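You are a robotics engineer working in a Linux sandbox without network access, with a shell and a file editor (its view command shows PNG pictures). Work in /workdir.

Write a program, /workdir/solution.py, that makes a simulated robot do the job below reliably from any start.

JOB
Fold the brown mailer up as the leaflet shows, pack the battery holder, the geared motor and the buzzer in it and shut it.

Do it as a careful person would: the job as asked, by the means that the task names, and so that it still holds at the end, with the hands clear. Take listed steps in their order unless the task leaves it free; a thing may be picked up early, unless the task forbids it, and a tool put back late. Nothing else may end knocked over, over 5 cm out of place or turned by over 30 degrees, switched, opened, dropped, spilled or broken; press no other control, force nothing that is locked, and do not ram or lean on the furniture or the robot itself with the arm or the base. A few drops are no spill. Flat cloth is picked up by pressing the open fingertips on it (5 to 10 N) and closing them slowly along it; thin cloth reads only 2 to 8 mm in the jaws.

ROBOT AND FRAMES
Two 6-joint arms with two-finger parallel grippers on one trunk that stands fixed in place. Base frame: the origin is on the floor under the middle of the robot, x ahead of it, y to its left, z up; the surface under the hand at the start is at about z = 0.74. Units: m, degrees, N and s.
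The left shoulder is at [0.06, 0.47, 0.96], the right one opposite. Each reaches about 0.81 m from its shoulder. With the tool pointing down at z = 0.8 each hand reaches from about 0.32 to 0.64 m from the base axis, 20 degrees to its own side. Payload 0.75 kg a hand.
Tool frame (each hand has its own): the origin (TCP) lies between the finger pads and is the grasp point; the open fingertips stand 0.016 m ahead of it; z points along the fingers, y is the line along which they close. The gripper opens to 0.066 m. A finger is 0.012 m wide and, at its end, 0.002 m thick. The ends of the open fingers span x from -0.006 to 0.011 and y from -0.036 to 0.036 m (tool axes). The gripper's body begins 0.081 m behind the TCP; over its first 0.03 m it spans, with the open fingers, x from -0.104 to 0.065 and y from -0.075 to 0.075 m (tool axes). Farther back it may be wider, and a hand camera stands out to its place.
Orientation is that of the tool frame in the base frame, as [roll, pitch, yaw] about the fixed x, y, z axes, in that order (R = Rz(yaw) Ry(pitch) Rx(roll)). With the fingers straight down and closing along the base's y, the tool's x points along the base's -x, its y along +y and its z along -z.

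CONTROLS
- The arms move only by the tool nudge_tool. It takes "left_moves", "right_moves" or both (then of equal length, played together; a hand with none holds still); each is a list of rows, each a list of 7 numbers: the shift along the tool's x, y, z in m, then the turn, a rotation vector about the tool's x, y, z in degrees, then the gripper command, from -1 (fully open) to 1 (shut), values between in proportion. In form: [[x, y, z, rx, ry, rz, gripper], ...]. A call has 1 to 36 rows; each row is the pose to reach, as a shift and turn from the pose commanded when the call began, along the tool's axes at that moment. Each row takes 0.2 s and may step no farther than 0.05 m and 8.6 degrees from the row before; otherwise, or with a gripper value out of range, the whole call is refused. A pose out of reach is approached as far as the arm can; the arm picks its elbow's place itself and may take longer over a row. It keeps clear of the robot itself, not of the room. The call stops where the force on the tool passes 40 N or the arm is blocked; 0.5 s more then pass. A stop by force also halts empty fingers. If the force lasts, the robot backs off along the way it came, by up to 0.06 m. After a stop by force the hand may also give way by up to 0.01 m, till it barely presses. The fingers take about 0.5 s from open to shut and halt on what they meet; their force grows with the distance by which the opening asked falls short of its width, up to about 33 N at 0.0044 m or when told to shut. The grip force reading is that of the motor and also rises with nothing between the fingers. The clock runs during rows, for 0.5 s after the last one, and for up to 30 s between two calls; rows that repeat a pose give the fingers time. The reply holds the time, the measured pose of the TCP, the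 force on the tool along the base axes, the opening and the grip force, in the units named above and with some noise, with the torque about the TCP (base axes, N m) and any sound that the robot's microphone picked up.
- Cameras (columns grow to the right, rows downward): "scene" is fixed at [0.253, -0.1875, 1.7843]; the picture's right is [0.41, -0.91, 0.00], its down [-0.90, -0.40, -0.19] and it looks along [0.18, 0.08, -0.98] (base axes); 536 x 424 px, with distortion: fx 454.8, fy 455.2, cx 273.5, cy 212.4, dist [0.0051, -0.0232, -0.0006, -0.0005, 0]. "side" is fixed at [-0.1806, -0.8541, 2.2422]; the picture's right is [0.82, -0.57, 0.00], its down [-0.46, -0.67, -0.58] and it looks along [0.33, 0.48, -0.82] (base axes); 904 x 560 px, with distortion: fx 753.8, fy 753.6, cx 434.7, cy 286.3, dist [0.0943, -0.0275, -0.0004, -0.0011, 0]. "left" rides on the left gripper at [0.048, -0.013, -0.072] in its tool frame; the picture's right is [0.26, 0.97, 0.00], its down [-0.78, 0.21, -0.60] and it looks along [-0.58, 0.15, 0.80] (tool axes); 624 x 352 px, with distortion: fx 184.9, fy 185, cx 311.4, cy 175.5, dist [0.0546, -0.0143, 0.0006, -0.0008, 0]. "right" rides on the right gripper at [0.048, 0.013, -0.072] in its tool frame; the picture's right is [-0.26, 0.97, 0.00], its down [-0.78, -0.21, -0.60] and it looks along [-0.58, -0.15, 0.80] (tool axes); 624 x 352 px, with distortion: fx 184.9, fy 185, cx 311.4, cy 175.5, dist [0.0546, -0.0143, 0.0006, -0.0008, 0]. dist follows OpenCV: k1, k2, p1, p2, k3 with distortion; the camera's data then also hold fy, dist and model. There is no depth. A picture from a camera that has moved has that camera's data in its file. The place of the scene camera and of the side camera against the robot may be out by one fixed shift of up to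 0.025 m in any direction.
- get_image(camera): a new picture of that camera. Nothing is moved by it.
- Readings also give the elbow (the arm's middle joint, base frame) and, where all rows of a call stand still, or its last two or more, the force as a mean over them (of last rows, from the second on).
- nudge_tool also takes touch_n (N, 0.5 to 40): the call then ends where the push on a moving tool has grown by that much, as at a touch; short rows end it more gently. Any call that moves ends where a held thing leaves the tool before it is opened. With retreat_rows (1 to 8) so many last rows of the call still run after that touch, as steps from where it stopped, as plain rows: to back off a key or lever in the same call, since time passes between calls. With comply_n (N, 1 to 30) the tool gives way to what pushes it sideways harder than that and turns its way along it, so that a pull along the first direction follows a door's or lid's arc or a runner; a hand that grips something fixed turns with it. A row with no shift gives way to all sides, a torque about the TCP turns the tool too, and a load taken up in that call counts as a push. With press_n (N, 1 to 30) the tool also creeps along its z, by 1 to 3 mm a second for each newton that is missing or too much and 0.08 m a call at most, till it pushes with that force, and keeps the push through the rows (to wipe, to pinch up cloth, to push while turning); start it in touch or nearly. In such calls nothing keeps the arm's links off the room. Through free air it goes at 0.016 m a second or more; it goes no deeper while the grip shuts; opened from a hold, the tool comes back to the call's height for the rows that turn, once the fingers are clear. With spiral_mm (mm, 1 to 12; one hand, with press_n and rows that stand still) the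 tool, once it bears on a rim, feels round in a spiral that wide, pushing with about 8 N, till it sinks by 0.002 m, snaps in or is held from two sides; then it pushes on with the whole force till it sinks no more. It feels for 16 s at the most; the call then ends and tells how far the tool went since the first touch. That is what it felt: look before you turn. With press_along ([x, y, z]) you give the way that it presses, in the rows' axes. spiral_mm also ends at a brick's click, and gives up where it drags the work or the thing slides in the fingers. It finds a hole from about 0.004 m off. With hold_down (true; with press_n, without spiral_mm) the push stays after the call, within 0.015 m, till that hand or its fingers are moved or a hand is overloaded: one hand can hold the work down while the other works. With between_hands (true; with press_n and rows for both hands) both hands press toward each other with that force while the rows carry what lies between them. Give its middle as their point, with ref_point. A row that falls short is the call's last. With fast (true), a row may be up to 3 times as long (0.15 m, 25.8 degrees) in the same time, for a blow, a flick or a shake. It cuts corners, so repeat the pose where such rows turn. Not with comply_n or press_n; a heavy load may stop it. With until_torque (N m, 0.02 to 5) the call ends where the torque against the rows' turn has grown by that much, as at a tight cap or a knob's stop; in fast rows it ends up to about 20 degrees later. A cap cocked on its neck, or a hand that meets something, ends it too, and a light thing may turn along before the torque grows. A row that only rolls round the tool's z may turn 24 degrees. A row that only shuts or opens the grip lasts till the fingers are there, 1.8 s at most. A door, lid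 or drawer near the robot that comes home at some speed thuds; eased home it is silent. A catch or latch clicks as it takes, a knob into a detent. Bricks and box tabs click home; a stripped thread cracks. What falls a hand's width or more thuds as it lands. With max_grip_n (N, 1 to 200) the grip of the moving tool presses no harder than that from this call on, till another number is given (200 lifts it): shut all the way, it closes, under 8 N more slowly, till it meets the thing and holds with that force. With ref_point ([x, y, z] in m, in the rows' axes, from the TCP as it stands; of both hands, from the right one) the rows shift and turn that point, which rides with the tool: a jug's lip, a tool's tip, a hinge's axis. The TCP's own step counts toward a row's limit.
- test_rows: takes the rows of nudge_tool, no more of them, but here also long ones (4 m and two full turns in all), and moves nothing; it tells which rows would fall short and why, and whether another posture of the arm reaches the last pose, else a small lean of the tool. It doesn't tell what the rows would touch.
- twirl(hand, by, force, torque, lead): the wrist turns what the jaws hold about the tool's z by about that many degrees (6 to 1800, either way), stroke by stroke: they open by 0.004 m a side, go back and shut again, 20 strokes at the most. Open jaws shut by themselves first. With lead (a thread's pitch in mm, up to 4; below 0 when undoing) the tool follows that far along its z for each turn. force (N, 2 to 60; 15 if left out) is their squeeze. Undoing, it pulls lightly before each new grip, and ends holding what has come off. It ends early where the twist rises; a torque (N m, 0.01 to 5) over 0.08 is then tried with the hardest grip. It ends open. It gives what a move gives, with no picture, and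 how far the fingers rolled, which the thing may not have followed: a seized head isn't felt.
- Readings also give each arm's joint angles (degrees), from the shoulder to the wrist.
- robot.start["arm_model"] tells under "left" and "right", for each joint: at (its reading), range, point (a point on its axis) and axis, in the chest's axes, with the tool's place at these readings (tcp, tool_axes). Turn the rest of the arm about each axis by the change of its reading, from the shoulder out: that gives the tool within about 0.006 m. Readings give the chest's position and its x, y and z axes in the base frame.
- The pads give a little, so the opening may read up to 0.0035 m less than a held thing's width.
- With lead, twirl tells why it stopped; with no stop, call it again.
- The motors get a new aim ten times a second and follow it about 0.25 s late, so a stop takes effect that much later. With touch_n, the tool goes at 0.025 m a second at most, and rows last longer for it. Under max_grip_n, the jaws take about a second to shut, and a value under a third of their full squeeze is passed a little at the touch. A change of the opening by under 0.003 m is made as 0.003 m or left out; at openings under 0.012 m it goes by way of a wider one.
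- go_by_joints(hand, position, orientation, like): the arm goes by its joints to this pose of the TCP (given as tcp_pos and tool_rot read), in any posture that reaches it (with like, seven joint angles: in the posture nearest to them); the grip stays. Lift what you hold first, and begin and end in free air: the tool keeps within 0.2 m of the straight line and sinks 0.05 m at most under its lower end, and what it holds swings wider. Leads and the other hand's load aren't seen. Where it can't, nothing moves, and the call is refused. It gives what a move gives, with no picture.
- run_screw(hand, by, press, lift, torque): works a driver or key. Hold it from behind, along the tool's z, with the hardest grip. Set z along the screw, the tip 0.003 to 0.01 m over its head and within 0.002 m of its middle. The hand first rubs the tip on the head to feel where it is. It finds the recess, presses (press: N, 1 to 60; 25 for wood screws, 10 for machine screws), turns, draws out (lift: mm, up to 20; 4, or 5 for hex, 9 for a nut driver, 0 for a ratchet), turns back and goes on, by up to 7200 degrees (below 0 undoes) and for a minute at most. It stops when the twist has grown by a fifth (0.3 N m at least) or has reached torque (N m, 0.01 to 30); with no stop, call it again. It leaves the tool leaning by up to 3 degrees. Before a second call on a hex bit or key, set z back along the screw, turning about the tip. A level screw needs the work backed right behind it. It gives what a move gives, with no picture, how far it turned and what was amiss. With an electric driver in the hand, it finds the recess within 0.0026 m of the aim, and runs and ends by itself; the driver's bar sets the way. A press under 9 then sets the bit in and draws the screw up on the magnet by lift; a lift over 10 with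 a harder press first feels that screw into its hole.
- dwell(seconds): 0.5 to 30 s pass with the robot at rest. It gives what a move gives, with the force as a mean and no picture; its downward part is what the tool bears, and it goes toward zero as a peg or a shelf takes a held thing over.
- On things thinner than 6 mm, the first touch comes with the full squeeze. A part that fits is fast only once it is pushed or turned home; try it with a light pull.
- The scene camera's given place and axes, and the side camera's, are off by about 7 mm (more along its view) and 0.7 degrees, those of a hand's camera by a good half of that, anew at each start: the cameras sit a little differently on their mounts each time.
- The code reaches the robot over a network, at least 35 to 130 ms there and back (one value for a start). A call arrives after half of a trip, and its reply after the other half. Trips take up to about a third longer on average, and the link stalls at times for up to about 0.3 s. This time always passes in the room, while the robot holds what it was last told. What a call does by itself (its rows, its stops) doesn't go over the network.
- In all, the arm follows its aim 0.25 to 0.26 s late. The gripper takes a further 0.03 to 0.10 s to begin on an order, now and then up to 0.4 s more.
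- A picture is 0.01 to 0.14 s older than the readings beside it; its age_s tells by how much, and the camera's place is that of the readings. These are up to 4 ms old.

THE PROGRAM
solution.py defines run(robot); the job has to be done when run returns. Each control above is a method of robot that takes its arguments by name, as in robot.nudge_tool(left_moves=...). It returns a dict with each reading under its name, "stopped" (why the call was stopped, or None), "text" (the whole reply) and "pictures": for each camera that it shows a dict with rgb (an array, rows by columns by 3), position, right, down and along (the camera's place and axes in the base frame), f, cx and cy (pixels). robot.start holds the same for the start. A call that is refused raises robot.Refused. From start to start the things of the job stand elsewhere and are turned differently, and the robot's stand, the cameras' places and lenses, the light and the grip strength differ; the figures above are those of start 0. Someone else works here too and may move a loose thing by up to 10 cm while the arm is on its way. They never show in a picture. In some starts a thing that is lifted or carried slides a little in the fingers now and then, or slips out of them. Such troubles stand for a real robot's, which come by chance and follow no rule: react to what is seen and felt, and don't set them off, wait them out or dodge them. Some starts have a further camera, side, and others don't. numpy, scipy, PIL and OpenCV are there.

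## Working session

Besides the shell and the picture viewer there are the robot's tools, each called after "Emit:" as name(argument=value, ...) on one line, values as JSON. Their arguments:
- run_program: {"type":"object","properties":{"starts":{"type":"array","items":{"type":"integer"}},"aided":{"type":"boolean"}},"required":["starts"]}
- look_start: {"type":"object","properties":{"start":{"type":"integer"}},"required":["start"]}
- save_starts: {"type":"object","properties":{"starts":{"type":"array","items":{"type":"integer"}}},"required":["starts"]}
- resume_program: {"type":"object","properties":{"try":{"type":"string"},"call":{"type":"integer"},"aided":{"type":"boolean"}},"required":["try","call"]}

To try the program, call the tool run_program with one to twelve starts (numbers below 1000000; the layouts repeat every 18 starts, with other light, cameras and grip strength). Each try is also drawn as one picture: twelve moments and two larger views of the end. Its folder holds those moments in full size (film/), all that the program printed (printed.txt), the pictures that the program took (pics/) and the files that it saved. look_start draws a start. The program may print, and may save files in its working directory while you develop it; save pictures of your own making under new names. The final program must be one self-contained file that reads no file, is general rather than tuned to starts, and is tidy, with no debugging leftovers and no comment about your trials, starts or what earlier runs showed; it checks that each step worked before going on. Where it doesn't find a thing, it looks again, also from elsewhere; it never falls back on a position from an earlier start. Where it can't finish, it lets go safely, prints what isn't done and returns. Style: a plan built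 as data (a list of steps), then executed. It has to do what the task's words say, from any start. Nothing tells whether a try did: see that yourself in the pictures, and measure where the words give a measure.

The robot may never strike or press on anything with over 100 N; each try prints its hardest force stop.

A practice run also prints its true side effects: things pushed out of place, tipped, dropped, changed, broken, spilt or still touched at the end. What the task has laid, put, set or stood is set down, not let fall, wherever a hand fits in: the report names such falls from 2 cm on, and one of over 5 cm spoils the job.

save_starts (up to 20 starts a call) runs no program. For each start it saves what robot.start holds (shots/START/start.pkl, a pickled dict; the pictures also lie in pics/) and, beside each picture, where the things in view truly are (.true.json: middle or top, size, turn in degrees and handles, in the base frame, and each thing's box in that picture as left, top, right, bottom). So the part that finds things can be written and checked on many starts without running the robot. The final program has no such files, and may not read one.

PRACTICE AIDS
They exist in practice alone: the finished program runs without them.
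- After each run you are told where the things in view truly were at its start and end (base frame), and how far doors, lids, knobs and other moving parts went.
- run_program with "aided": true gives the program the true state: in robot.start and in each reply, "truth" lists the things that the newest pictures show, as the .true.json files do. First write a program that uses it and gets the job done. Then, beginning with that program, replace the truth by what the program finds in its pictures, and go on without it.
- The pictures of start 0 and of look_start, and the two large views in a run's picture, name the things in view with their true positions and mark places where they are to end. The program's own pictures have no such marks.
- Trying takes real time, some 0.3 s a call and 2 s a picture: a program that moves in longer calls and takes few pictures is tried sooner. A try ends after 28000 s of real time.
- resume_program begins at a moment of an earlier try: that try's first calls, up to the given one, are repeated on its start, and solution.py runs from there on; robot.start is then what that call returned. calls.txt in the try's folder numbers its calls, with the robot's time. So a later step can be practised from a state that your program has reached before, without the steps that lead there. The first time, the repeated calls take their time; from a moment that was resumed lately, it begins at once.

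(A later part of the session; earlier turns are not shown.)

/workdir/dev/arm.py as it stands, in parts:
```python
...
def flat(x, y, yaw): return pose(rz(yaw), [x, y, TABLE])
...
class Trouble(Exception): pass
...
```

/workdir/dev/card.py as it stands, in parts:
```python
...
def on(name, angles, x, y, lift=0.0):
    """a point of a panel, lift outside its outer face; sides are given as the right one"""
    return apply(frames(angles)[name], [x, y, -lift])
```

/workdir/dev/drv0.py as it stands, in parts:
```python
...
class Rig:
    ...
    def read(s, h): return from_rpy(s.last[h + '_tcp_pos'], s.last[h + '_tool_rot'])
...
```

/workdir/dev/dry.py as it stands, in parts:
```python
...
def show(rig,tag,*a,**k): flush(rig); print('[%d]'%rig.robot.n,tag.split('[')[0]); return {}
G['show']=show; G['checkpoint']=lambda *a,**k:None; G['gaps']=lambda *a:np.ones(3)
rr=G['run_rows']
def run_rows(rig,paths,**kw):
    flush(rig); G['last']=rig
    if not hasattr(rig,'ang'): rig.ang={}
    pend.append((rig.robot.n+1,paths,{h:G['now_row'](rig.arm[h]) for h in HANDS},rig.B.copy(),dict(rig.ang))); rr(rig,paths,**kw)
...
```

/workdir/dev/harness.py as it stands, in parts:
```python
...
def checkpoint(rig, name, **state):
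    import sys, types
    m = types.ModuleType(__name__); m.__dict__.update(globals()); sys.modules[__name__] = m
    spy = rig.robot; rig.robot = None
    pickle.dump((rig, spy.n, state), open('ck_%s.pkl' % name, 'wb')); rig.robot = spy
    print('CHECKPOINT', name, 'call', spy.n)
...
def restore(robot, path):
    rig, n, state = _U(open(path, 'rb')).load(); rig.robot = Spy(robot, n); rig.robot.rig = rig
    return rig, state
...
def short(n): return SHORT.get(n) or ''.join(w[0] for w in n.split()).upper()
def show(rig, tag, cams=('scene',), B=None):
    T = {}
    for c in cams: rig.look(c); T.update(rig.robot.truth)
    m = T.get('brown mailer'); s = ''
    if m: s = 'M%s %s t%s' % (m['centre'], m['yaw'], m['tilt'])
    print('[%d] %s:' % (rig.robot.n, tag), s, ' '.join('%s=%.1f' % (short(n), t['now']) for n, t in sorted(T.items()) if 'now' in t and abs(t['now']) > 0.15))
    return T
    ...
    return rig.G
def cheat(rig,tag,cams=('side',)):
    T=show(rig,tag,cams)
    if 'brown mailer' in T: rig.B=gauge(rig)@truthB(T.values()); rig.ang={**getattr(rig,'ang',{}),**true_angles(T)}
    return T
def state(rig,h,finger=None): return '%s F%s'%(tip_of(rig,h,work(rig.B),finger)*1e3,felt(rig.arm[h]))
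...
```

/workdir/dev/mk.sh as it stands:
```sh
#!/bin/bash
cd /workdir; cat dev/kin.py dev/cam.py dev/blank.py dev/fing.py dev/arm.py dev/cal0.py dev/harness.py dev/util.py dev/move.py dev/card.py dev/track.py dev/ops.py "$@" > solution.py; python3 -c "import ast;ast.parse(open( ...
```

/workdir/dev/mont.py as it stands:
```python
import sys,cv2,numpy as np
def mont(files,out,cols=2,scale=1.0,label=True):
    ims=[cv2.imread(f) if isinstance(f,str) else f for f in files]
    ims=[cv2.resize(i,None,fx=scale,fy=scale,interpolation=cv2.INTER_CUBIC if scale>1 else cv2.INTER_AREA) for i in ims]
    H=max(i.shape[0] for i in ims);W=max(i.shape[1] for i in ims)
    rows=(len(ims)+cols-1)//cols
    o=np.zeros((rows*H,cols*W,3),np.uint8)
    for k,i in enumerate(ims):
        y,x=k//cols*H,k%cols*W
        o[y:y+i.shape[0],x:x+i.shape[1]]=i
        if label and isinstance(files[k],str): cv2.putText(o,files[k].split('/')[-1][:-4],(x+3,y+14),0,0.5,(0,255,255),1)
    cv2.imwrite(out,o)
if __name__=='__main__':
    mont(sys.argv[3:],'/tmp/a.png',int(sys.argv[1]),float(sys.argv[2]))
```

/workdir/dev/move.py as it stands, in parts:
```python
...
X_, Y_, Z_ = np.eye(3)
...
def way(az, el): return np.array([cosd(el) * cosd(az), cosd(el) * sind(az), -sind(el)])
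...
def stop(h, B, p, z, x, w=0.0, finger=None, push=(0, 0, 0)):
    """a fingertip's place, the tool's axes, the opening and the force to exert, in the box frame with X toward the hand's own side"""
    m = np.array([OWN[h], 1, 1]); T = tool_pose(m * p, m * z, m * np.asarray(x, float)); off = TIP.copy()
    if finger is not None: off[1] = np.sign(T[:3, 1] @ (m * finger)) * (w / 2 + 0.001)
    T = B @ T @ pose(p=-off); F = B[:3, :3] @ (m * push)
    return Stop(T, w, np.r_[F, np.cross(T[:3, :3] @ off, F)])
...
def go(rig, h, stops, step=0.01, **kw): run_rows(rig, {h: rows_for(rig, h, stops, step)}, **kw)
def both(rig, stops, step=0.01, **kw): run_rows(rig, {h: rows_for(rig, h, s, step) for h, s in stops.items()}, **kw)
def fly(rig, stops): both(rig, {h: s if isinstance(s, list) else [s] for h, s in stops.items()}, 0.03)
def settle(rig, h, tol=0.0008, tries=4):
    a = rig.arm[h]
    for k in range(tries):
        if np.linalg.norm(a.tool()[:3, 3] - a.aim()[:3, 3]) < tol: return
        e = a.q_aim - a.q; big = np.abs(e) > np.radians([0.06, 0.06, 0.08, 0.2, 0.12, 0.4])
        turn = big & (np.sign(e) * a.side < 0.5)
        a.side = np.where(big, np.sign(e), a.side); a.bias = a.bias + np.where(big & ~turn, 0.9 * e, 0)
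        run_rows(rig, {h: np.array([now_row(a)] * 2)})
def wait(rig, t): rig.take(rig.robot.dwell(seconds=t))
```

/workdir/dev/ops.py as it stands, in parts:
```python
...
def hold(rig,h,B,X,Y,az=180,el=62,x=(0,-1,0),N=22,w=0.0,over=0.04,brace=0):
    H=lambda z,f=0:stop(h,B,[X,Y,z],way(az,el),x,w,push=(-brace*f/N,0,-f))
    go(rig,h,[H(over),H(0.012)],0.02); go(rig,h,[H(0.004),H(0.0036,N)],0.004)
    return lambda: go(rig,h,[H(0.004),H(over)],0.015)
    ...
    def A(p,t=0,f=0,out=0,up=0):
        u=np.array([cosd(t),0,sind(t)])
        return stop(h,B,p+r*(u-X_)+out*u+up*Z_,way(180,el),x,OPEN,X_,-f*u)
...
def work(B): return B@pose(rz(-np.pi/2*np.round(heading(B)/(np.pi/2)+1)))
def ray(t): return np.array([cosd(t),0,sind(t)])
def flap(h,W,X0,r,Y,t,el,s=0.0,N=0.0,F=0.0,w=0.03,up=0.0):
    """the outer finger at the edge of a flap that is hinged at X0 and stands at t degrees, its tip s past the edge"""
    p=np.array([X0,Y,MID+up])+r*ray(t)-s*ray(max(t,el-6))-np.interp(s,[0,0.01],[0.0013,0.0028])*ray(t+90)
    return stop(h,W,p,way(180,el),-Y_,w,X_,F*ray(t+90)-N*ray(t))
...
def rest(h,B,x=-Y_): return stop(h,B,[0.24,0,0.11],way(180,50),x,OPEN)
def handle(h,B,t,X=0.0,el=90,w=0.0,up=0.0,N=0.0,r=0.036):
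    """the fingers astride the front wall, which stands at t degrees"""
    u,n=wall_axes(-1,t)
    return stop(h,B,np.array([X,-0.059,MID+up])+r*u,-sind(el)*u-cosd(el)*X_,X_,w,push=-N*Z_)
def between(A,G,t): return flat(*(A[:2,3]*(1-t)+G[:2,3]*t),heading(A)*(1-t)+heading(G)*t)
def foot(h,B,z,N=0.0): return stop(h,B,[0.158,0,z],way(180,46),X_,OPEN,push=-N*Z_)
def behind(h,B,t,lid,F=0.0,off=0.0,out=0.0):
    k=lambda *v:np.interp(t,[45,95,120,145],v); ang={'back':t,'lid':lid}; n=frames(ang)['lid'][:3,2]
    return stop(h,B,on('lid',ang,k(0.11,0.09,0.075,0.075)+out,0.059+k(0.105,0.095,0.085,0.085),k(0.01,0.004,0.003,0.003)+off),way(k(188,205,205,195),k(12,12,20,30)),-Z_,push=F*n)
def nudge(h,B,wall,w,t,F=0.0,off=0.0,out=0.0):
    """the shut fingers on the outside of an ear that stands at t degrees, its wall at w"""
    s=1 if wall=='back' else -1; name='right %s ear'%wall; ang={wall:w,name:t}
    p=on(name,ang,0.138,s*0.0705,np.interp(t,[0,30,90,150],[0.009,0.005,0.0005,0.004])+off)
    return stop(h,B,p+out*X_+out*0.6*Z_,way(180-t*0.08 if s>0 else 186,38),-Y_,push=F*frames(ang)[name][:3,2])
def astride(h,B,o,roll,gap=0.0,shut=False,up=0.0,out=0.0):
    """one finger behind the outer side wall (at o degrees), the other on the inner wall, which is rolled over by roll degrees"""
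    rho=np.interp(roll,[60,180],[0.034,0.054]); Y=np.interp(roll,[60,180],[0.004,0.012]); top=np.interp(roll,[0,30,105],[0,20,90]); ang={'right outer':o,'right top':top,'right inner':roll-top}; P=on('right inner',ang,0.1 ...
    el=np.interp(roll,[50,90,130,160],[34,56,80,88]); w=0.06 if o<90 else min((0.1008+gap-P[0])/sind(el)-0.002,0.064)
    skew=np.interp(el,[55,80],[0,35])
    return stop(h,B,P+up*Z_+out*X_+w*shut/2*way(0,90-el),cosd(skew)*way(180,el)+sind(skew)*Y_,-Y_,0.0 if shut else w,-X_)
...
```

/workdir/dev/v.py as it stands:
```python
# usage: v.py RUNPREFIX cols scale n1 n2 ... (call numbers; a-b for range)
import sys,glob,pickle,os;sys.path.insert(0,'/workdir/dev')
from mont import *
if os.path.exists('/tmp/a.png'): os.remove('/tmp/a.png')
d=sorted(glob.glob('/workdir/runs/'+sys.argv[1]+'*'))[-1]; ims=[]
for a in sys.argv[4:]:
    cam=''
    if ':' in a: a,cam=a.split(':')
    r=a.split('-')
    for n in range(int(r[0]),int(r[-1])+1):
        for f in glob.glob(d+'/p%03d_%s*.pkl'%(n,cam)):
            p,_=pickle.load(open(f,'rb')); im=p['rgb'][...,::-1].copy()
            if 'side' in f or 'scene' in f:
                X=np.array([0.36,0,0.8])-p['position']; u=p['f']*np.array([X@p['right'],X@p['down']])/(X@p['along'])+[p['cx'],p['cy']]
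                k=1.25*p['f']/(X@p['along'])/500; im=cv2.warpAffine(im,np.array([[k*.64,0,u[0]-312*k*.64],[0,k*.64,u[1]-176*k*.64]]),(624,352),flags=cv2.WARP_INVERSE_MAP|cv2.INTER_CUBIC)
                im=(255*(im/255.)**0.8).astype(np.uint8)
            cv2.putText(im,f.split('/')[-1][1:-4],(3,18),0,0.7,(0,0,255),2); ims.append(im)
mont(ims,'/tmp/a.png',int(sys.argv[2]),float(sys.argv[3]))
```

Emit:
resume_program(try="032_start14", call=59, aided=true)

```text
start 14: the program ran to its end; ended at 194 s after 33 calls; force stops 0; side effects: none; picture: runs/050_start14/film.png
truly, at the start (base frame, m): brown mailer middle [0.309, -0.025, 0.741], turned -104.0 degrees; battery holder middle [0.396, 0.338, 0.749], turned 33.0 degrees; brown mailer inside top [0.313, -0.026, 0.743], turned -104.0 degrees; geared motor middle [0.352, -0.459, 0.749], turned 122.0 degrees; buzzer middle [0.489, -0.262, 0.748], turned 80.0 degrees; brown mailer left outer wall middle [0.341, 0.104, 0.741], turned to -0.0 degrees (shut 90.0, open 0.0); brown mailer left back ear middle [0.428, 0.071, 0.741], turned to 0.0 degrees (shut 90.0, open 0.0); brown mailer left wall top middle [0.35, 0.14, 0.741], turned to 0.0 degrees (shut 90.0, open 0.0); brown mailer left front ear middle [0.25, 0.115, 0.741], turned to -0.0 degrees (shut 90.0, open 0.0); brown mailer right back ear middle [0.368, -0.165, 0.741], turned to 0.0 degrees (shut 90.0, open 0.0); brown mailer back wall middle [0.399, -0.047, 0.741], turned to -0.0 degrees (shut 90.0, open 0.0); brown mailer left inner wall middle [0.359, 0.176, 0.741], turned to 0.0 degrees (shut 90.0, open 0.0); brown mailer right lid wing middle [0.461, -0.179, 0.741], turned to 0.0 degrees (shut 90.0, open 0.0); brown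 mailer right inner wall middle [0.259, -0.225, 0.741], turned to 0.0 degrees (shut 90.0, open 0.0); brown mailer front wall middle [0.219, -0.002, 0.741], turned to 0.0 degrees (shut 90.0, open 0.0); brown mailer right wall top middle [0.268, -0.189, 0.741], turned to 0.0 degrees (shut 90.0, open 0.0)
truly, at the end (base frame, m): brown mailer middle [0.36, -0.074, 0.741], turned 0.0 degrees; battery holder middle [0.421, 0.413, 0.749], turned 35.0 degrees; brown mailer inside top [0.36, -0.07, 0.743], turned 0.0 degrees; geared motor middle [0.352, -0.459, 0.749], turned 122.0 degrees; buzzer middle [0.489, -0.262, 0.748], turned 80.0 degrees; brown mailer tuck flap middle [0.359, 0.108, 0.915], turned to 13.6 degrees (shut 90.0, open 0.0); brown mailer front wall middle [0.361, -0.167, 0.742], turned to 0.0 degrees (shut 90.0, open 0.0); brown mailer back wall middle [0.36, 0.006, 0.769], turned to 52.2 degrees (shut 90.0, open 0.0); brown mailer lid middle [0.359, 0.061, 0.841], turned to 0.8 degrees (shut 90.0, open 0.0); brown mailer right outer wall middle [0.493, -0.073, 0.742], turned to 0.0 degrees (shut 90.0, open 0.0); brown mailer left outer wall middle [0.228, -0.075, 0.742], turned to 0.0 degrees (shut 90.0, open 0.0); brown mailer right front ear middle [0.482, -0.165, 0.742], turned to 0.0 degrees (shut 90.0, open 0.0); brown mailer right back ear middle [0.481, 0.006, 0.767], turned to 0.1 degrees (shut 90.0, open 0.0); brown mailer left front ear middle [0.239, -0.166, 0.742], turned to 0.1 degrees (shut 90.0, open 0.0); brown mailer left back ear middle [0.238, 0.004, 0.767], turned to 0.0 degrees (shut 90.0, open 0.0); brown mailer right lid wing middle [0.472, 0.062, 0.841], turned to 0.0 degrees (shut 90.0, open 0.0)
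truly, parts that move: brown mailer left outer wall turns from 90 (shut) to 0 (open) degrees: -0 at the start, -0 to -0 on the way, 0 at the end; brown mailer left back ear turns from 90 (shut) to 0 (open) degrees: 0 at the start, 0 to 0 on the way, 0 at the end; brown mailer left wall top turns from 90 (shut) to 0 (open) degrees: 0 at the start, 0 to 0.1 on the way, 0.1 at the end; brown mailer left front ear turns from 90 (shut) to 0 (open) degrees: -0 at the start, -0 to 0.1 on the way, 0.1 at the end; brown mailer right back ear turns from 90 (shut) to 0 (open) degrees: 0 at the start, 0 to 0.1 on the way, 0.1 at the end; brown mailer back wall turns from 90 (shut) to 0 (open) degrees: -0 at the start, -0 to 101.6 on the way, 52.2 at the end; brown mailer left inner wall turns from 90 (shut) to 0 (open) degrees: 0 at the start, 0 to 0 on the way, 0 at the end; brown mailer right lid wing turns from 90 (shut) to 0 (open) degrees: 0 at the start, 0 to 0 on the way, 0 at the end
[303.8  -1.4   0.8] F[ -2.1   3.3 -17.8] [235.8  -1.8   3. ] F[ -2.1   3.3 -17.8]
[67] shut 0.0635 [303.   -1.6   1.1] F[ -0.9   2.4 -19.3]: M[0.36, -0.062, 0.742] 1.0 t0 tuck=0.3
[69] 12 0.0592 [241.3  -1.6   3.3] F[  1.7  -0.6 -18.4]: M[0.36, -0.062, 0.742] 1.0 t0 tuck=12.5
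[71] 34 0.0592 [240.5  -1.6   3.4] F[ -0.7   0.8 -11.8]: M[0.36, -0.062, 0.742] 1.0 t0 tuck=33.9
[74] pried: M[0.361, -0.073, 0.742] 0.0 t0 lid=-0.2 tuck=8.9
[77] held: M[0.36, -0.073, 0.741] 0.0 t0 tuck=9.0
[83] 30 [252.9   1.2 109.2] F[-9.   9.7  9.8]: M[0.36, -0.074, 0.741] 0.0 t0 Bk=17.7 lid=12.4 tuck=16.4
[85] 70 [130.1  -0.8 204.4] F[-4.8  7.3  2. ]: M[0.36, -0.074, 0.741] 0.0 t0 Bk=59.3 lid=12.4 tuck=17.6
[87] 110 [-14.2  -4.3 202.2] F[-5.4 11.3  1.1]: M[0.36, -0.074, 0.741] 0.0 t0 Bk=100.7 lid=10.0 tuck=16.9
[92] free: M[0.36, -0.074, 0.741] 0.0 t0 Bk=52.2 lid=0.8 tuck=13.6
CHECKPOINT bk1 call 92
```

```bash
cd /workdir
cat > dev/steps.py <<'EOF'
def lever(rig,h,edge,Y,top=34):
    W=work(rig.B)
    def P(t,w,N=0.0,up=0.0): return stop(h,W,[edge-0.065,Y,0.003+up],way(180,88.3+t),-Y_,0.064,-X_,-N*Z_)._replace(width=w)
    fly(rig,{h:[P(0,OPEN,up=0.05),P(0,OPEN,up=0.012)]}); go(rig,h,[P(0,OPEN,up=0.004)],0.004); settle(rig,h,0.0005,3)
    go(rig,h,[P(0,OPEN),P(0,OPEN,20)],0.003); go(rig,h,[P(0,0,20)]*2,max_grip_n=13)
    go(rig,h,[P(12,0,16),P(top,0,16)],0.004); show(rig,'top %.4f'%rig.arm[h].width,(h,))
    go(rig,h,[P(top,OPEN,10)]*2+[P(top,OPEN),P(top,OPEN,up=0.01),P(10,OPEN,up=0.05)],0.015)
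def front(rig,f='right',b='left'):
    lever(rig,f,0.127,-0.04,40); rig.ang['front']=14; cheat(rig,'pried',('scene',f))
    if rig.ang['front']<7: raise Trouble('front')
    W=work(rig.B); U=lambda X,z:stop(f,W,[X,-0.04,z],way(180,40),-Y_,OPEN,X_); K=lambda X,z:stop(b,W,[X,0.014,z],way(180,70),-Y_)
    fly(rig,{f:[U(0.15,0.05),U(0.15,0.015)],b:[K(0.26,0.25),K(0.1,0.24),K(0.02,0.12)]})
    up=hold(rig,b,W,0.011,0.014,el=76,N=24); cheat(rig,'held'); W=work(rig.B)
    go(rig,f,[U(0.14,0.003),U(0.112,0.003)])
    E=lambda t,F=6:flap(f,W,0.059,0.068,-0.04,t,np.interp(t,[15,90,150],[40,28,30]),0.018,0,F,np.interp(t,[30,90],[OPEN,0.03]))
    go(rig,f,[E(t) for t in range(15,151,15)],0.006); rig.ang['front']=150; show(rig,'over '+state(rig,f,X_),('side',))
    wait(rig,30); go(rig,f,[E(t,0) for t in (135,120,105,90,75)],0.012); rig.ang['front']=85; up(); cheat(rig,'free')
    both(rig,{b:[stop(b,W,[0.011,0.014,0.2],way(180,76),-Y_),stop(b,W,[0.3,0,0.28],way(180,70),-Y_,OPEN)],f:[stop(f,W,[0.12,-0.04,0.07],way(180,35),-Y_,0.03),stop(f,W,[0.14,0,0.12],-Z_,-Y_,0.03)]},0.03)
def carry(rig,f,G):
    B=rig.B; t=rig.ang['front']; fly(rig,{f:handle(f,B,t,w=0.03,r=0.1)})
    go(rig,f,[handle(f,B,t,w=0.03)],0.015); settle(rig,f,0.001,2); go(rig,f,[handle(f,B,t)]*4,max_grip_n=20)
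    go(rig,f,[handle(f,between(B,G,k),t,up=0.012) for k in (0,0.25,0.5,0.75,1)],0.012); rig.B=G
    go(rig,f,[handle(f,G,t)],0.005); go(rig,f,[handle(f,G,t,w=0.03)]*3+[handle(f,G,t,w=0.03,r=0.1)],0.015,max_grip_n=200); cheat(rig,'down')
def back2(rig,f='right',b='left'):
    B=rig.B; t0=rig.ang['back']; lid=rig.ang['lid']
    go(rig,f,[stop(f,B,[0.2,0,0.13],way(180,50),X_)],0.03); fly(rig,{b:foot(b,B,0.06)})
    both(rig,{b:[foot(b,B,0.012)],f:[behind(f,B,t0,lid,0,0.012,o) for o in (0.07,0)]},0.025); go(rig,b,[foot(b,B,0.005),foot(b,B,0.004,22)],0.004); cheat(rig,'held'); B=rig.B
    go(rig,f,[behind(f,B,u,np.interp(u,[120,146],[lid+4,2]),4) for u in np.linspace(t0,146,11)[1:]],0.012); rig.ang['back']=146; show(rig,'over '+state(rig,f),('side',))
    wait(rig,30); go(rig,f,[behind(f,B,u,lid) for u in (130,115,100,85,70)],0.02); rig.ang['back']=85; go(rig,f,[behind(f,B,70,lid,out=0.09)],0.03)
    go(rig,b,[foot(b,B,0.005),foot(b,B,0.05)],0.015); cheat(rig,'free',('side','scene',f))
def ears(rig,f,b):
    B=rig.B; A=rig.ang
    fly(rig,{b:rest(b,B,X_),f:rest(f,B)}); fly(rig,{b:foot(b,B,0.05),f:nudge(f,B,"back",A["back"],0,0,0.012,0.06)})
    go(rig,b,[foot(b,B,0.012)],0.025); go(rig,b,[foot(b,B,0.005),foot(b,B,0.004,22)],0.004); cheat(rig,'held',quiet=True); B=rig.B; A=rig.ang
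    for wall in ('back','front'):
        n='%s %s ear'%(f,wall); E=lambda *a:nudge(f,B,wall,A[wall],*a); t0=A.get(n,0)
        go(rig,f,[E(t0,0,0.012,0.04),E(t0,0,0.012)],0.025)
        go(rig,f,[E(u,3) for u in np.linspace(t0,150,13)[1:]],0.008); A[n]=150
        wait(rig,30); go(rig,f,[E(u) for u in (135,120,100,80)]+[E(80,0,0,0.07)],0.02); A[n]=90
    go(rig,b,[foot(b,B,0.005),foot(b,B,0.05)],0.015); cheat(rig,'free',('side','scene',f))
EOF
python3 - <<'EOF'
import re
s=open('/workdir/dev/harness.py').read()
s=s.replace("def show(rig, tag, cams=('scene',), B=None):","def show(rig, tag, cams=('scene',), B=None, quiet=False):")
s=s.replace("    print('[%d] %s:' % (rig.robot.n, tag), s, ' '.join('%s=%.1f' % (short(n), t['now']) for n, t in sorted(T.items()) if 'now' in t and abs(t['now']) > 0.15))",
"    seen=rig.robot.__dict__.setdefault('seen',{}); new={n:t['now'] for n,t in sorted(T.items()) if 'now' in t and abs(t['now']-seen.get(n,0))>0.9}\n    if not quiet: seen.update(new); print('[%d] %s:' % (rig.robot.n, tag), s if s!=seen.get('M') else '', ' '.join('%s=%.0f' % (short(n), t) for n, t in new.items())); seen['M']=s or seen.get('M')")
s=s.replace("def cheat(rig,tag,cams=('side',)):\n    T=show(rig,tag,cams)","def cheat(rig,tag,cams=('side',),quiet=False):\n    T=show(rig,tag,cams,quiet=quiet)")
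open('/workdir/dev/harness.py','w').write(s)
EOF
cat > dev/exp30.py <<'EOF'
def run(robot):
    rig,st=restore(robot,'/workdir/runs/050_start14/ck_bk1.pkl')
    front(rig); checkpoint(rig,'F'); carry(rig,'right',flat(0.345,0,-np.pi/2)); checkpoint(rig,'std'); back2(rig); checkpoint(rig,'walls')
    ears(rig,'right','left'); ears(rig,'left','right'); checkpoint(rig,'ears')
EOF
dev/mk.sh dev/steps.py dev/exp30.py; python3 dev/dry.py
```

```text
[97] top 0.0000
[98] pried
[101] held
   102  r.fin-:front 2@1.0
   103  l.rail/root+:HAND 7@1.0 l.root-:front 2@1.0
[103] over 
   105  l.rail/root+:HAND 7@0.1
[106] free
   107   q3=21
[113] down
   116  r.root+:RW -3@1.0
[117] held
   118  r.root+:RW -6@0.2
[118] over 
   120  r.fin+:RW 2@0.1
[122] free
[126] held
   131  r.fin+:RFE 1@1.0
   132  r.hump:RW 1@1.0
[135] free
[139] held
   144  l.fin-:LFE 1@1.0
   145  l.hump:LW 1@1.0
[148] free
```

```bash
cd /workdir; sed -i 's/way(k(188,205,205,195),k(12,12,20,30))/way(k(198,205,205,195),k(9,12,20,30))/' dev/ops.py; dev/mk.sh dev/steps.py dev/exp30.py; python3 dev/dry.py | sed -n 9,18p
```

```text
   107   q3=21
[113] down
   116  r.root+:RW 1@1.0
[117] held
   118  r.root+:RW -3@0.2
[118] over 
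   120  r.fin+:RW 2@0.1
[122] free
[126] held
   131  r.fin+:RFE 1@1.0
```

Emit:
resume_program(try="050_start14", call=92, aided=true)

```text
start 14: the program crashed; ended at 230 s after 12 calls; force stops 0; side effects: none; picture: runs/051_start14/film.png
truly, at the start (base frame, m): brown mailer middle [0.309, -0.025, 0.741], turned -104.0 degrees; battery holder middle [0.396, 0.338, 0.749], turned 33.0 degrees; brown mailer inside top [0.313, -0.026, 0.743], turned -104.0 degrees; geared motor middle [0.352, -0.459, 0.749], turned 122.0 degrees; buzzer middle [0.489, -0.262, 0.748], turned 80.0 degrees; brown mailer left outer wall middle [0.341, 0.104, 0.741], turned to -0.0 degrees (shut 90.0, open 0.0); brown mailer left back ear middle [0.428, 0.071, 0.741], turned to 0.0 degrees (shut 90.0, open 0.0); brown mailer left wall top middle [0.35, 0.14, 0.741], turned to 0.0 degrees (shut 90.0, open 0.0); brown mailer left front ear middle [0.25, 0.115, 0.741], turned to -0.0 degrees (shut 90.0, open 0.0); brown mailer right back ear middle [0.368, -0.165, 0.741], turned to 0.0 degrees (shut 90.0, open 0.0); brown mailer back wall middle [0.399, -0.047, 0.741], turned to -0.0 degrees (shut 90.0, open 0.0); brown mailer left inner wall middle [0.359, 0.176, 0.741], turned to 0.0 degrees (shut 90.0, open 0.0); brown mailer right lid wing middle [0.461, -0.179, 0.741], turned to 0.0 degrees (shut 90.0, open 0.0); brown mailer right inner wall middle [0.259, -0.225, 0.741], turned to 0.0 degrees (shut 90.0, open 0.0); brown mailer front wall middle [0.219, -0.002, 0.741], turned to 0.0 degrees (shut 90.0, open 0.0); brown mailer right wall top middle [0.268, -0.189, 0.741], turned to 0.0 degrees (shut 90.0, open 0.0)
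truly, at the end (base frame, m): brown mailer middle [0.363, -0.067, 0.741], turned 0.0 degrees; battery holder middle [0.421, 0.413, 0.749], turned 35.0 degrees; brown mailer inside top [0.363, -0.063, 0.743], turned 0.0 degrees; geared motor middle [0.352, -0.459, 0.749], turned 122.0 degrees; buzzer middle [0.489, -0.262, 0.748], turned 80.0 degrees; brown mailer tuck flap middle [0.361, 0.127, 0.906], turned to 13.5 degrees (shut 90.0, open 0.0); brown mailer front wall middle [0.363, -0.159, 0.745], turned to 5.4 degrees (shut 90.0, open 0.0); brown mailer left front ear middle [0.242, -0.159, 0.745], turned to 0.2 degrees (shut 90.0, open 0.0); brown mailer lid middle [0.362, 0.075, 0.836], turned to 0.2 degrees (shut 90.0, open 0.0); brown mailer left outer wall middle [0.23, -0.068, 0.742], turned to 0.3 degrees (shut 90.0, open 0.0); brown mailer right lid wing middle [0.474, 0.076, 0.836], turned to 0.0 degrees (shut 90.0, open 0.0); brown mailer left lid wing middle [0.25, 0.074, 0.836], turned to 0.1 degrees (shut 90.0, open 0.0); brown mailer right front ear middle [0.485, -0.157, 0.745], turned to 0.1 degrees (shut 90.0, open 0.0); brown mailer left wall top middle [0.193, -0.068, 0.742], turned to 0.1 degrees (shut 90.0, open 0.0); brown mailer back wall middle [0.362, 0.015, 0.767], turned to 48.7 degrees (shut 90.0, open 0.0); brown mailer left back ear middle [0.241, 0.013, 0.766], turned to 0.0 degrees (shut 90.0, open 0.0)
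truly, parts that move: brown mailer left outer wall turns from 90 (shut) to 0 (open) degrees: -0 at the start, -0 to 0.3 on the way, 0.3 at the end; brown mailer left back ear turns from 90 (shut) to 0 (open) degrees: 0 at the start, 0 to 0 on the way, 0 at the end; brown mailer left wall top turns from 90 (shut) to 0 (open) degrees: 0 at the start, 0 to 0.1 on the way, 0.1 at the end; brown mailer left front ear turns from 90 (shut) to 0 (open) degrees: -0 at the start, -0 to 0.2 on the way, 0.2 at the end; brown mailer right back ear turns from 90 (shut) to 0 (open) degrees: 0 at the start, 0 to 0.1 on the way, 0.1 at the end; brown mailer back wall turns from 90 (shut) to 0 (open) degrees: -0 at the start, -0 to 101.6 on the way, 48.7 at the end; brown mailer left inner wall turns from 90 (shut) to 0 (open) degrees: 0 at the start, 0 to 0 on the way, 0 at the end; brown mailer right lid wing turns from 90 (shut) to 0 (open) degrees: 0 at the start, 0 to 0 on the way, 0 at the end
[101] top 0.0371: M[0.36, -0.079, 0.741] 0.0 t0 Bk=51 F=5 tuck=14
[104] pried: M[0.363, -0.067, 0.741] 0.0 t0 Bk=49
Traceback (most recent call last):
  File "solution.py", line 733, in run
    front(rig); checkpoint(rig,'F'); carry(rig,'right',flat(0.345,0,-np.pi/2)); checkpoint(rig,'std'); back2(rig); checkpoint(rig,'walls')
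    ~~~~~^^^^^
  File "solution.py", line 700, in front
    if rig.ang['front']<7: raise Trouble('front')
                           ^^^^^^^^^^^^^^^^^^^^^^
<run_path>.Trouble: front
```

```bash
cd /workdir; python3 dev/v.py 051 2 0.8 101 104
```

```text
(no output)
```

View /tmp/a.png

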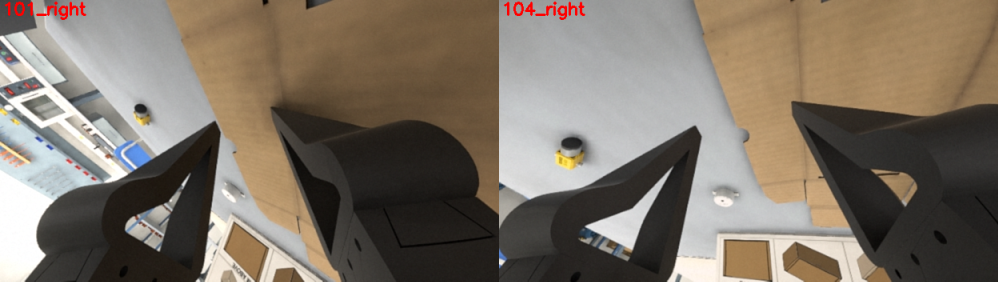

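```bash
cd /workdir; python3 - <<'EOF'
s=open('/workdir/dev/steps.py').read()
s=s.replace("lever(rig,f,0.127,-0.04,40)","lever(rig,f,0.119,0,34)").replace("max_grip_n=13","max_grip_n=16").replace("if rig.ang['front']<7","if rig.ang['front']<4")
s=s.replace("go(rig,h,[P(12,0,16),P(top,0,16)],0.004); show","show(rig,'shut %.4f'%rig.arm[h].width,(h,)); go(rig,h,[P(12,0,20),P(top,0,20)],0.006); show")
s=s.replace("go(rig,h,[P(top,OPEN,10)]*2+[P(top,OPEN),P(top,OPEN,up=0.01),P(10,OPEN,up=0.05)],0.015)","go(rig,h,[P(top-12,0,6),P(top-20,0,0),P(top-20,OPEN,up=0.003),P(top-20,OPEN,up=0.01),P(10,OPEN,up=0.05)],0.015)")
open('/workdir/dev/steps.py','w').write(s)
EOF
dev/mk.sh dev/steps.py dev/exp30.py; python3 dev/dry.py | head -5
```

```text
[96] shut 0.0000
[97] top 0.0000
[98] pried
[101] held
   102  r.fin-:front 2@1.0
```

Emit:
resume_program(try="050_start14", call=92, aided=true)

```text
start 14: the program crashed; ended at 229 s after 13 calls; force stops 0; side effects: none; picture: runs/052_start14/film.png
truly, at the start (base frame, m): brown mailer middle [0.309, -0.025, 0.741], turned -104.0 degrees; battery holder middle [0.396, 0.338, 0.749], turned 33.0 degrees; brown mailer inside top [0.313, -0.026, 0.743], turned -104.0 degrees; geared motor middle [0.352, -0.459, 0.749], turned 122.0 degrees; buzzer middle [0.489, -0.262, 0.748], turned 80.0 degrees; brown mailer left outer wall middle [0.341, 0.104, 0.741], turned to -0.0 degrees (shut 90.0, open 0.0); brown mailer left back ear middle [0.428, 0.071, 0.741], turned to 0.0 degrees (shut 90.0, open 0.0); brown mailer left wall top middle [0.35, 0.14, 0.741], turned to 0.0 degrees (shut 90.0, open 0.0); brown mailer left front ear middle [0.25, 0.115, 0.741], turned to -0.0 degrees (shut 90.0, open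 0.0); brown mailer right back ear middle [0.368, -0.165, 0.741], turned to 0.0 degrees (shut 90.0, open 0.0); brown mailer back wall middle [0.399, -0.047, 0.741], turned to -0.0 degrees (shut 90.0, open 0.0); brown mailer left inner wall middle [0.359, 0.176, 0.741], turned to 0.0 degrees (shut 90.0, open 0.0); brown mailer right lid wing middle [0.461, -0.179, 0.741], turned to 0.0 degrees (shut 90.0, open 0.0); brown mailer right inner wall middle [0.259, -0.225, 0.741], turned to 0.0 degrees (shut 90.0, open 0.0); brown mailer front wall middle [0.219, -0.002, 0.741], turned to 0.0 degrees (shut 90.0, open 0.0); brown mailer right wall top middle [0.268, -0.189, 0.741], turned to 0.0 degrees (shut 90.0, open 0.0)
truly, at the end (base frame, m): brown mailer middle [0.357, -0.08, 0.741], turned 0.0 degrees; battery holder middle [0.421, 0.413, 0.749], turned 35.0 degrees; brown mailer inside top [0.357, -0.076, 0.743], turned 0.0 degrees; geared motor middle [0.352, -0.459, 0.749], turned 122.0 degrees; buzzer middle [0.489, -0.262, 0.748], turned 80.0 degrees; brown mailer tuck flap middle [0.358, 0.107, 0.911], turned to 13.6 degrees (shut 90.0, open 0.0); brown mailer front wall middle [0.357, -0.172, 0.742], turned to 0.6 degrees (shut 90.0, open 0.0); brown mailer lid middle [0.358, 0.058, 0.839], turned to 0.6 degrees (shut 90.0, open 0.0); brown mailer right front ear middle [0.479, -0.171, 0.742], turned to 0.0 degrees (shut 90.0, open 0.0); brown mailer left front ear middle [0.236, -0.171, 0.742], turned to 0.1 degrees (shut 90.0, open 0.0); brown mailer back wall middle [0.357, 0.001, 0.768], turned to 50.7 degrees (shut 90.0, open 0.0); brown mailer right outer wall middle [0.49, -0.08, 0.742], turned to 0.1 degrees (shut 90.0, open 0.0); brown mailer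 right lid wing middle [0.47, 0.058, 0.839], turned to 0.0 degrees (shut 90.0, open 0.0); brown mailer left outer wall middle [0.225, -0.079, 0.742], turned to 0.0 degrees (shut 90.0, open 0.0); brown mailer left lid wing middle [0.245, 0.059, 0.839], turned to 0.1 degrees (shut 90.0, open 0.0); brown mailer right wall top middle [0.527, -0.08, 0.742], turned to 0.1 degrees (shut 90.0, open 0.0)
truly, parts that move: brown mailer left outer wall turns from 90 (shut) to 0 (open) degrees: -0 at the start, -0 to -0 on the way, 0 at the end; brown mailer left back ear turns from 90 (shut) to 0 (open) degrees: 0 at the start, 0 to 0 on the way, 0 at the end; brown mailer left wall top turns from 90 (shut) to 0 (open) degrees: 0 at the start, 0 to 0 on the way, 0 at the end; brown mailer left front ear turns from 90 (shut) to 0 (open) degrees: -0 at the start, -0 to 0.1 on the way, 0.1 at the end; brown mailer right back ear turns from 90 (shut) to 0 (open) degrees: 0 at the start, 0 to 0.1 on the way, 0.1 at the end; brown mailer back wall turns from 90 (shut) to 0 (open) degrees: -0 at the start, -0 to 52.2 on the way, 50.7 at the end; brown mailer left inner wall turns from 90 (shut) to 0 (open) degrees: 0 at the start, 0 to 0 on the way, 0 at the end; brown mailer right lid wing turns from 90 (shut) to 0 (open) degrees: 0 at the start, 0 to 0 on the way, 0 at the end
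[100] shut 0.0618: M[0.36, -0.074, 0.741] 0.0 t0 Bk=52 tuck=14
[102] top 0.0380: M[0.358, -0.079, 0.742] 0.0 t0 Bk=51
[105] pried: M[0.357, -0.08, 0.741] 0.0 t0 
Traceback (most recent call last):
  File "solution.py", line 733, in run
    front(rig); checkpoint(rig,'F'); carry(rig,'right',flat(0.345,0,-np.pi/2)); checkpoint(rig,'std'); back2(rig); checkpoint(rig,'walls')
    ~~~~~^^^^^
  File "solution.py", line 700, in front
    if rig.ang['front']<4: raise Trouble('front')
                           ^^^^^^^^^^^^^^^^^^^^^^
<run_path>.Trouble: front
```

```bash
cd /workdir; python3 dev/v.py 052 2 0.8 100 102
```

```text
(no output)
```

View /tmp/a.png

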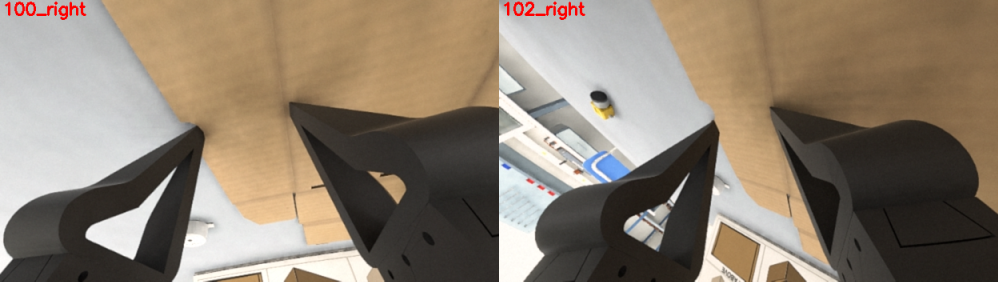

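```bash
cd /workdir; python3 - <<'EOF'
s=open('/workdir/dev/steps.py').read()
i=s.index("    lever(rig,f,0.119"); j=s.index("    E=lambda t,F=6:flap")
s=s[:i]+'''    W=work(rig.B); t=rig.ang['back']+0.72*rig.ang.get('lid',0); U=lambda X,z:stop(f,W,[X,-0.04,z],way(180,40),-Y_,OPEN,X_); K=lambda r,t:stop(b,W,0.059*X_+r*ray(t),way(180,85),-Y_)
    fly(rig,{f:[U(0.16,0.09),U(0.18,0.02)],b:[K(0.28,t-14),K(0.28,t+12),K(0.22,t+9)]}); go(rig,b,[K(0.22,t-9)],0.008); cheat(rig,'rocked')
    go(rig,f,[U(0.145,0.003),U(0.108,0.003)]); go(rig,b,[K(0.22,t+9)]); rig.ang['front']=11; cheat(rig,'under')
    up=hold(rig,b,W,0.011,0.014,el=76,N=24); cheat(rig,'held'); W=work(rig.B)
'''+s[j:]
open('/workdir/dev/steps.py','w').write(s)
EOF
dev/mk.sh dev/steps.py dev/exp30.py; python3 dev/dry.py | head -12
```

```text
   94  l.root-:tuck -6@0.7
[94] rocked
   96  l.root-:tuck -8@0.3 r.fin-:front -5@0.9
[96] under
[98] held
   99  l.rail/root+:HAND 7@1.0 l.root-:front 2@1.0
[99] over 
   101  l.rail/root+:HAND 7@0.1
[102] free
   103   q3=21
[109] down
   112  r.root+:RW 1@1.0
```

```bash
cd /workdir; sed -i 's/0.059\*X_+r\*ray(t),way(180,85)/0.059*X_+r*ray(t),way(180,95)/' dev/steps.py; dev/mk.sh dev/steps.py dev/exp30.py; python3 dev/dry.py | head -5
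```

```text
   94  l.root-:tuck -10@0.9
[94] rocked
   96  l.root-:tuck -10@0.1 r.fin-:front -5@0.9
[96] under
[98] held
```

Emit:
resume_program(try="050_start14", call=92, aided=true)

```text
start 14: the program ran to its end; ended at 516 s after 73 calls; force stops 0; side effects: none; picture: runs/053_start14/film.png
truly, at the start (base frame, m): brown mailer middle [0.309, -0.025, 0.741], turned -104.0 degrees; battery holder middle [0.396, 0.338, 0.749], turned 33.0 degrees; brown mailer inside top [0.313, -0.026, 0.743], turned -104.0 degrees; geared motor middle [0.352, -0.459, 0.749], turned 122.0 degrees; buzzer middle [0.489, -0.262, 0.748], turned 80.0 degrees; brown mailer left outer wall middle [0.341, 0.104, 0.741], turned to -0.0 degrees (shut 90.0, open 0.0); brown mailer left back ear middle [0.428, 0.071, 0.741], turned to 0.0 degrees (shut 90.0, open 0.0); brown mailer left wall top middle [0.35, 0.14, 0.741], turned to 0.0 degrees (shut 90.0, open 0.0); brown mailer left front ear middle [0.25, 0.115, 0.741], turned to -0.0 degrees (shut 90.0, open 0.0); brown mailer right back ear middle [0.368, -0.165, 0.741], turned to 0.0 degrees (shut 90.0, open 0.0); brown mailer back wall middle [0.399, -0.047, 0.741], turned to -0.0 degrees (shut 90.0, open 0.0); brown mailer left inner wall middle [0.359, 0.176, 0.741], turned to 0.0 degrees (shut 90.0, open 0.0); brown mailer right lid wing middle [0.461, -0.179, 0.741], turned to 0.0 degrees (shut 90.0, open 0.0); brown mailer right inner wall middle [0.259, -0.225, 0.741], turned to 0.0 degrees (shut 90.0, open 0.0); brown mailer front wall middle [0.219, -0.002, 0.741], turned to 0.0 degrees (shut 90.0, open 0.0); brown mailer right wall top middle [0.268, -0.189, 0.741], turned to 0.0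 degrees (shut 90.0, open 0.0)
truly, at the end (base frame, m): brown mailer middle [0.354, 0.001, 0.742], turned -89.0 degrees; battery holder middle [0.421, 0.413, 0.749], turned 35.0 degrees; brown mailer inside top [0.358, 0.001, 0.743], turned -89.0 degrees; geared motor middle [0.352, -0.459, 0.749], turned 122.0 degrees; buzzer middle [0.489, -0.262, 0.748], turned 80.0 degrees; brown mailer right wall top middle [0.357, -0.168, 0.742], turned to 0.5 degrees (shut 90.0, open 0.0); brown mailer left wall top middle [0.352, 0.171, 0.742], turned to 0.5 degrees (shut 90.0, open 0.0); brown mailer left inner wall middle [0.351, 0.208, 0.742], turned to -0.0 degrees (shut 90.0, open 0.0); brown mailer right outer wall middle [0.356, -0.131, 0.741], turned to -0.0 degrees (shut 90.0, open 0.0); brown mailer right inner wall middle [0.357, -0.205, 0.742], turned to -0.0 degrees (shut 90.0, open 0.0); brown mailer left outer wall middle [0.353, 0.134, 0.741], turned to -0.0 degrees (shut 90.0, open 0.0); brown mailer right front ear middle [0.319, -0.09, 0.777], turned to 97.7 degrees (shut 90.0, open 0.0); brown mailer right back ear middle [0.397, -0.091, 0.78], turned to 93.1 degrees (shut 90.0, open 0.0); brown mailer left front ear middle [0.316, 0.093, 0.777], turned to 95.2 degrees (shut 90.0, open 0.0); brown mailer left back ear middle [0.394, 0.096, 0.78], turned to 92.6 degrees (shut 90.0, open 0.0); brown mailer right lid wing middle [0.443, -0.11, 0.864], turned to 1.4 degrees (shut 90.0, open 0.0)
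truly, parts that move: brown mailer left outer wall turns from 90 (shut) to 0 (open) degrees: -0 at the start, -0 to 0.4 on the way, -0 at the end; brown mailer left back ear turns from 90 (shut) to 0 (open) degrees: 0 at the start, -13.5 to 154.5 on the way, 92.6 at the end; brown mailer left wall top turns from 90 (shut) to 0 (open) degrees: 0 at the start, 0 to 0.5 on the way, 0.5 at the end; brown mailer left front ear turns from 90 (shut) to 0 (open) degrees: -0 at the start, -28.8 to 158.7 on the way, 95.2 at the end; brown mailer right back ear turns from 90 (shut) to 0 (open) degrees: 0 at the start, -13.5 to 155.3 on the way, 93.1 at the end; brown mailer back wall turns from 90 (shut) to 0 (open) degrees: -0 at the start, -0 to 83.7 on the way, 76.2 at the end; brown mailer left inner wall turns from 90 (shut) to 0 (open) degrees: 0 at the start, 0 to 0 on the way, -0 at the end; brown mailer right lid wing turns from 90 (shut) to 0 (open) degrees: 0 at the start, 0 to 1.5 on the way, 1.4 at the end
[95] rocked: M[0.36, -0.073, 0.75] 0.0 t8 Bk=48 tuck=13
[98] under: M[0.36, -0.073, 0.747] 0.0 t6 
[101] held: M[0.361, -0.075, 0.741] 0.0 t0 F=13
[103] over [ 18.5 -40.4  32.2] F[  5.   12.  -16.6]:  F=145 LFE=-21 RFE=-21
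[107] free: M[0.361, -0.074, 0.741] 0.0 t0 F=88 LFE=-14 RFE=-14
CHECKPOINT F call 108
[117] down: M[0.352, 0.002, 0.741] -89.0 t0 
CHECKPOINT std call 117
[122] held: M[0.352, 0.002, 0.742] -89.0 t0 
[124] over [73.7 -2.3 59.5] F[ -3.7   0.3 -12.2]:  LBE=-6 lid=7 RBE=-5 RLW=2
[131] free: M[0.352, 0.001, 0.742] -89.0 t0 LBE=-1 RBE=-1
CHECKPOINT walls call 131
[148] free: M[0.353, 0.0, 0.742] -89.0 t0 RBE=93 RFE=98
[165] free: M[0.354, 0.001, 0.742] -89.0 t0 LBE=93 LFE=95
CHECKPOINT ears call 165
```

```bash
cd /workdir; cat >> dev/steps.py <<'EOF'
def side(rig,f,b):
    B=rig.B; A=rig.ang; O,T,I=[f+' '+n for n in ('outer','top','inner')]; cams=('scene',f)
    H=lambda B,**k:handle(b,B,90,0.035,66,**{'r':0.04,**k}); U=lambda X,z:stop(f,B,[X,-0.02,z],way(180,40),-Y_,OPEN,X_)
    fly(rig,{b:rest(b,B,X_),f:rest(f,B)}); fly(rig,{b:H(B,w=0.04,r=0.1),f:[U(0.28,0.03),U(0.275,0.012)]})
    go(rig,b,[H(B,w=0.04)],0.015); go(rig,b,[H(B)]*4,max_grip_n=20); go(rig,b,[H(B,up=0.016)],0.008); A['front']=87
    B=B0=rig.B=flat(0.37,0,-np.pi/2); both(rig,{b:[H(B,up=0.016)],f:[U(0.255,0.002)]}); go(rig,f,[U(0.217,0.002)]); go(rig,b,[H(B),H(B,N=10)],0.005); cheat(rig,'down',cams); B=rig.B; A=rig.ang
    L=lambda t,F=2:flap(f,B,0.0983,0.1417,-0.02,t,np.interp(t,[10,96],[40,28]),0.025,0,F,np.interp(t,[30,90],[OPEN,0.04]))
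    go(rig,f,[L(u) for u in range(8,97,8)],0.012); A[O]=90
    R=lambda r,F=3:stop(f,B,on('right inner',{'right outer':90,'right top':r/2,'right inner':r/2},0.215,-0.02,0.0015),way(180,np.interp(r,[20,90],[28,30])),-Y_,0.04,X_,F*ray(180+r))
    go(rig,f,[R(r) for r in (30,45,60,75,85)],0.008); A[T]=A[I]=45
    S=lambda *a,**k:astride(f,B,*a,**k); K=lambda X,Y:stop(f,B,[X,Y,0.125],way(180,25),-Y_)
    wait(rig,5); C=lambda o,r:stop(f,B,on('right inner',{'right outer':o,'right top':r},0.2072,0.004,0.001),way(180,32),-Y_)
    go(rig,f,[C(90,80),C(90,80),C(70,60),C(48,42),C(30,30)],0.01); A[O]=40; A[T]=30; A[I]=0; show(rig,'let go',cams)
    if A['back']<85:
        go(rig,f,[K(0.23,0.02),K(0.17,0.105),K(0.125,0.105)],0.02); go(rig,f,[K(0.125,0.047)],0.006); A['back']=91
        go(rig,f,[K(0.125,0.09),K(0.17,0.09),K(0.23,0.02)],0.015); A['back']=85
    go(rig,f,[S(28,28),S(45,40)],0.012); A[O]=45; A[T]=40; show(rig,'seated',cams)
    go(rig,f,[S(*a) for a in ((60,45),(75,50),(89.9,54))],0.006); A[O]=90; A[T]=54
    go(rig,f,[S(90,r) for r in (65,78,90,103,116,130,145,160,170)],0.006); A[T]=A[I]=85
    go(rig,f,[S(90,180,shut=True)]*6,max_grip_n=200); A[T]=A[I]=90; show(rig,'shut w=%.4f'%rig.arm[f].width,(f,))
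    go(rig,f,[S(90,180,shut=True)._replace(push=np.array([0,0,-25.,0,0,0]))]); show(rig,'press w=%.4f'%rig.arm[f].width,(f,)); go(rig,f,[S(90,180,shut=True),S(90,180,gap=0.01)])
    go(rig,b,[H(B0),H(B0,w=0.03),H(B0,w=0.03),H(B0,w=0.03,r=0.09),rest(b,B,X_)],0.02,max_grip_n=200)
    go(rig,f,[S(90,180,gap=0.01)]*3+[S(90,180,gap=0.01,up=0.055),S(90,180,gap=0.01,up=0.065,out=0.08)],0.015)
    cheat(rig,'free',cams)
EOF
cat > dev/exp31.py <<'EOF'
def run(robot):
    rig,st=restore(robot,'/workdir/runs/053_start14/ck_ears.pkl'); rig.ang.update(back=76.2,lid=1,front=80)
    side(rig,'right','left'); checkpoint(rig,'right'); rig.ang['back']=88; side(rig,'left','right'); checkpoint(rig,'sides')
EOF
dev/mk.sh dev/steps.py dev/exp31.py; python3 dev/dry.py
```

```text
   169  l.fin-:front -4@0.3
   171  l.fin-:front -4@1.0
   172  r.tip-:RI -2@0.5
   173  l.fin-:front -4@0.1
[173] down
   174  l.fin-:front -3@0.0 r.fin-:RI -5@0.0
   175  l.fin-:front -3@0.1 r.hump:RW -2@1.0
   177  l.fin-:front -3@0.1 r.fin-:RI -6@0.2 r.hump:RW -5@0.1
[177] let go
   178  r.fin+:RW -0@1.0
   179  l.fin-:front -3@0.1 r.fin+:RW -6@0.5
   180  l.fin-:front -3@0.1 r.fin+:RW -5@0.1
   181  l.fin-:front -3@0.1
[181] seated
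   182  l.fin-:front -3@0.1
   183  l.fin-:front -3@0.1 r.hump:RW 3@0.3 q5=13
   184  l.fin-:front -3@0.2 r.cam:front 3@0.2 r.fin-:RO -4@0.2 r.root+:RT -3@0.8 r.root+:RI -7@0.2 r.root+:RFE -6@0.2 r.fin+:RBE -4@0.3
[184] shut w=0.0000
   185  r.cam:front 3@0.3 r.fin-:RO -4@0.3 r.root+:RT -3@0.4 r.fin+:RI -4@0.1 r.root+:RFE -6@0.6 r.fin+:RBE -4@0.6
[185] press w=0.0000
   186  r.cam:front 3@1.0 r.fin-:RO -4@0.1 r.root+:RT -3@0.4 r.fin+:RI -4@0.2 r.root+:RFE -6@0.4 r.fin+:RBE -4@0.4
   187  l.fin-:front -3@0.1
   188  r.cam:front 3@0.1
[188] free
   189   q5=10
   192  r.fin+:front -3@0.5
   193  r.fin+:front -4@1.0
   194  r.fin+:front -4@1.0
   196  r.fin+:front -4@0.1
[196] down
   197  l.fin+:LI -5@0.5 r.fin+:front -3@0.0
   198  l.fin+:LI -2@0.1 r.fin+:front -3@0.1 l.hump:LW -2@1.0
   200  l.fin+:LI -5@0.2 l.hump:LW 1@0.1 r.fin+:front -3@0.1
[200] let go
   201  r.fin+:front -3@0.1
[201] seated
   202  r.fin+:front -3@0.1
   203  r.fin+:front -3@0.1 q5=14
   204  l.cam:front 3@0.3 l.fin+:LO -4@0.2 l.root-:LT -3@0.8 l.root-:LI -7@0.2 l.fin-:LFE -4@0.3 l.fin-:LBE -3@0.3 r.fin+:front -3@0.2
[204] shut w=0.0000
   205  l.cam:front 3@0.1 l.fin+:LO -4@0.9 l.root-:LT -3@0.6 l.fin-:LI -4@0.3 l.fin-:LFE -4@0.3 l.fin-:LBE -3@0.1
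[205] press w=0.0000
   206  l.cam:front 3@1.0 l.fin+:LO -4@0.4 l.root-:LT -3@0.4 l.fin-:LI -4@0.1 l.fin-:LFE -4@0.1 l.fin-:LBE -3@0.1
   207  r.fin+:front -3@0.1
   208  l.cam:front 3@0.1
[208] free
```

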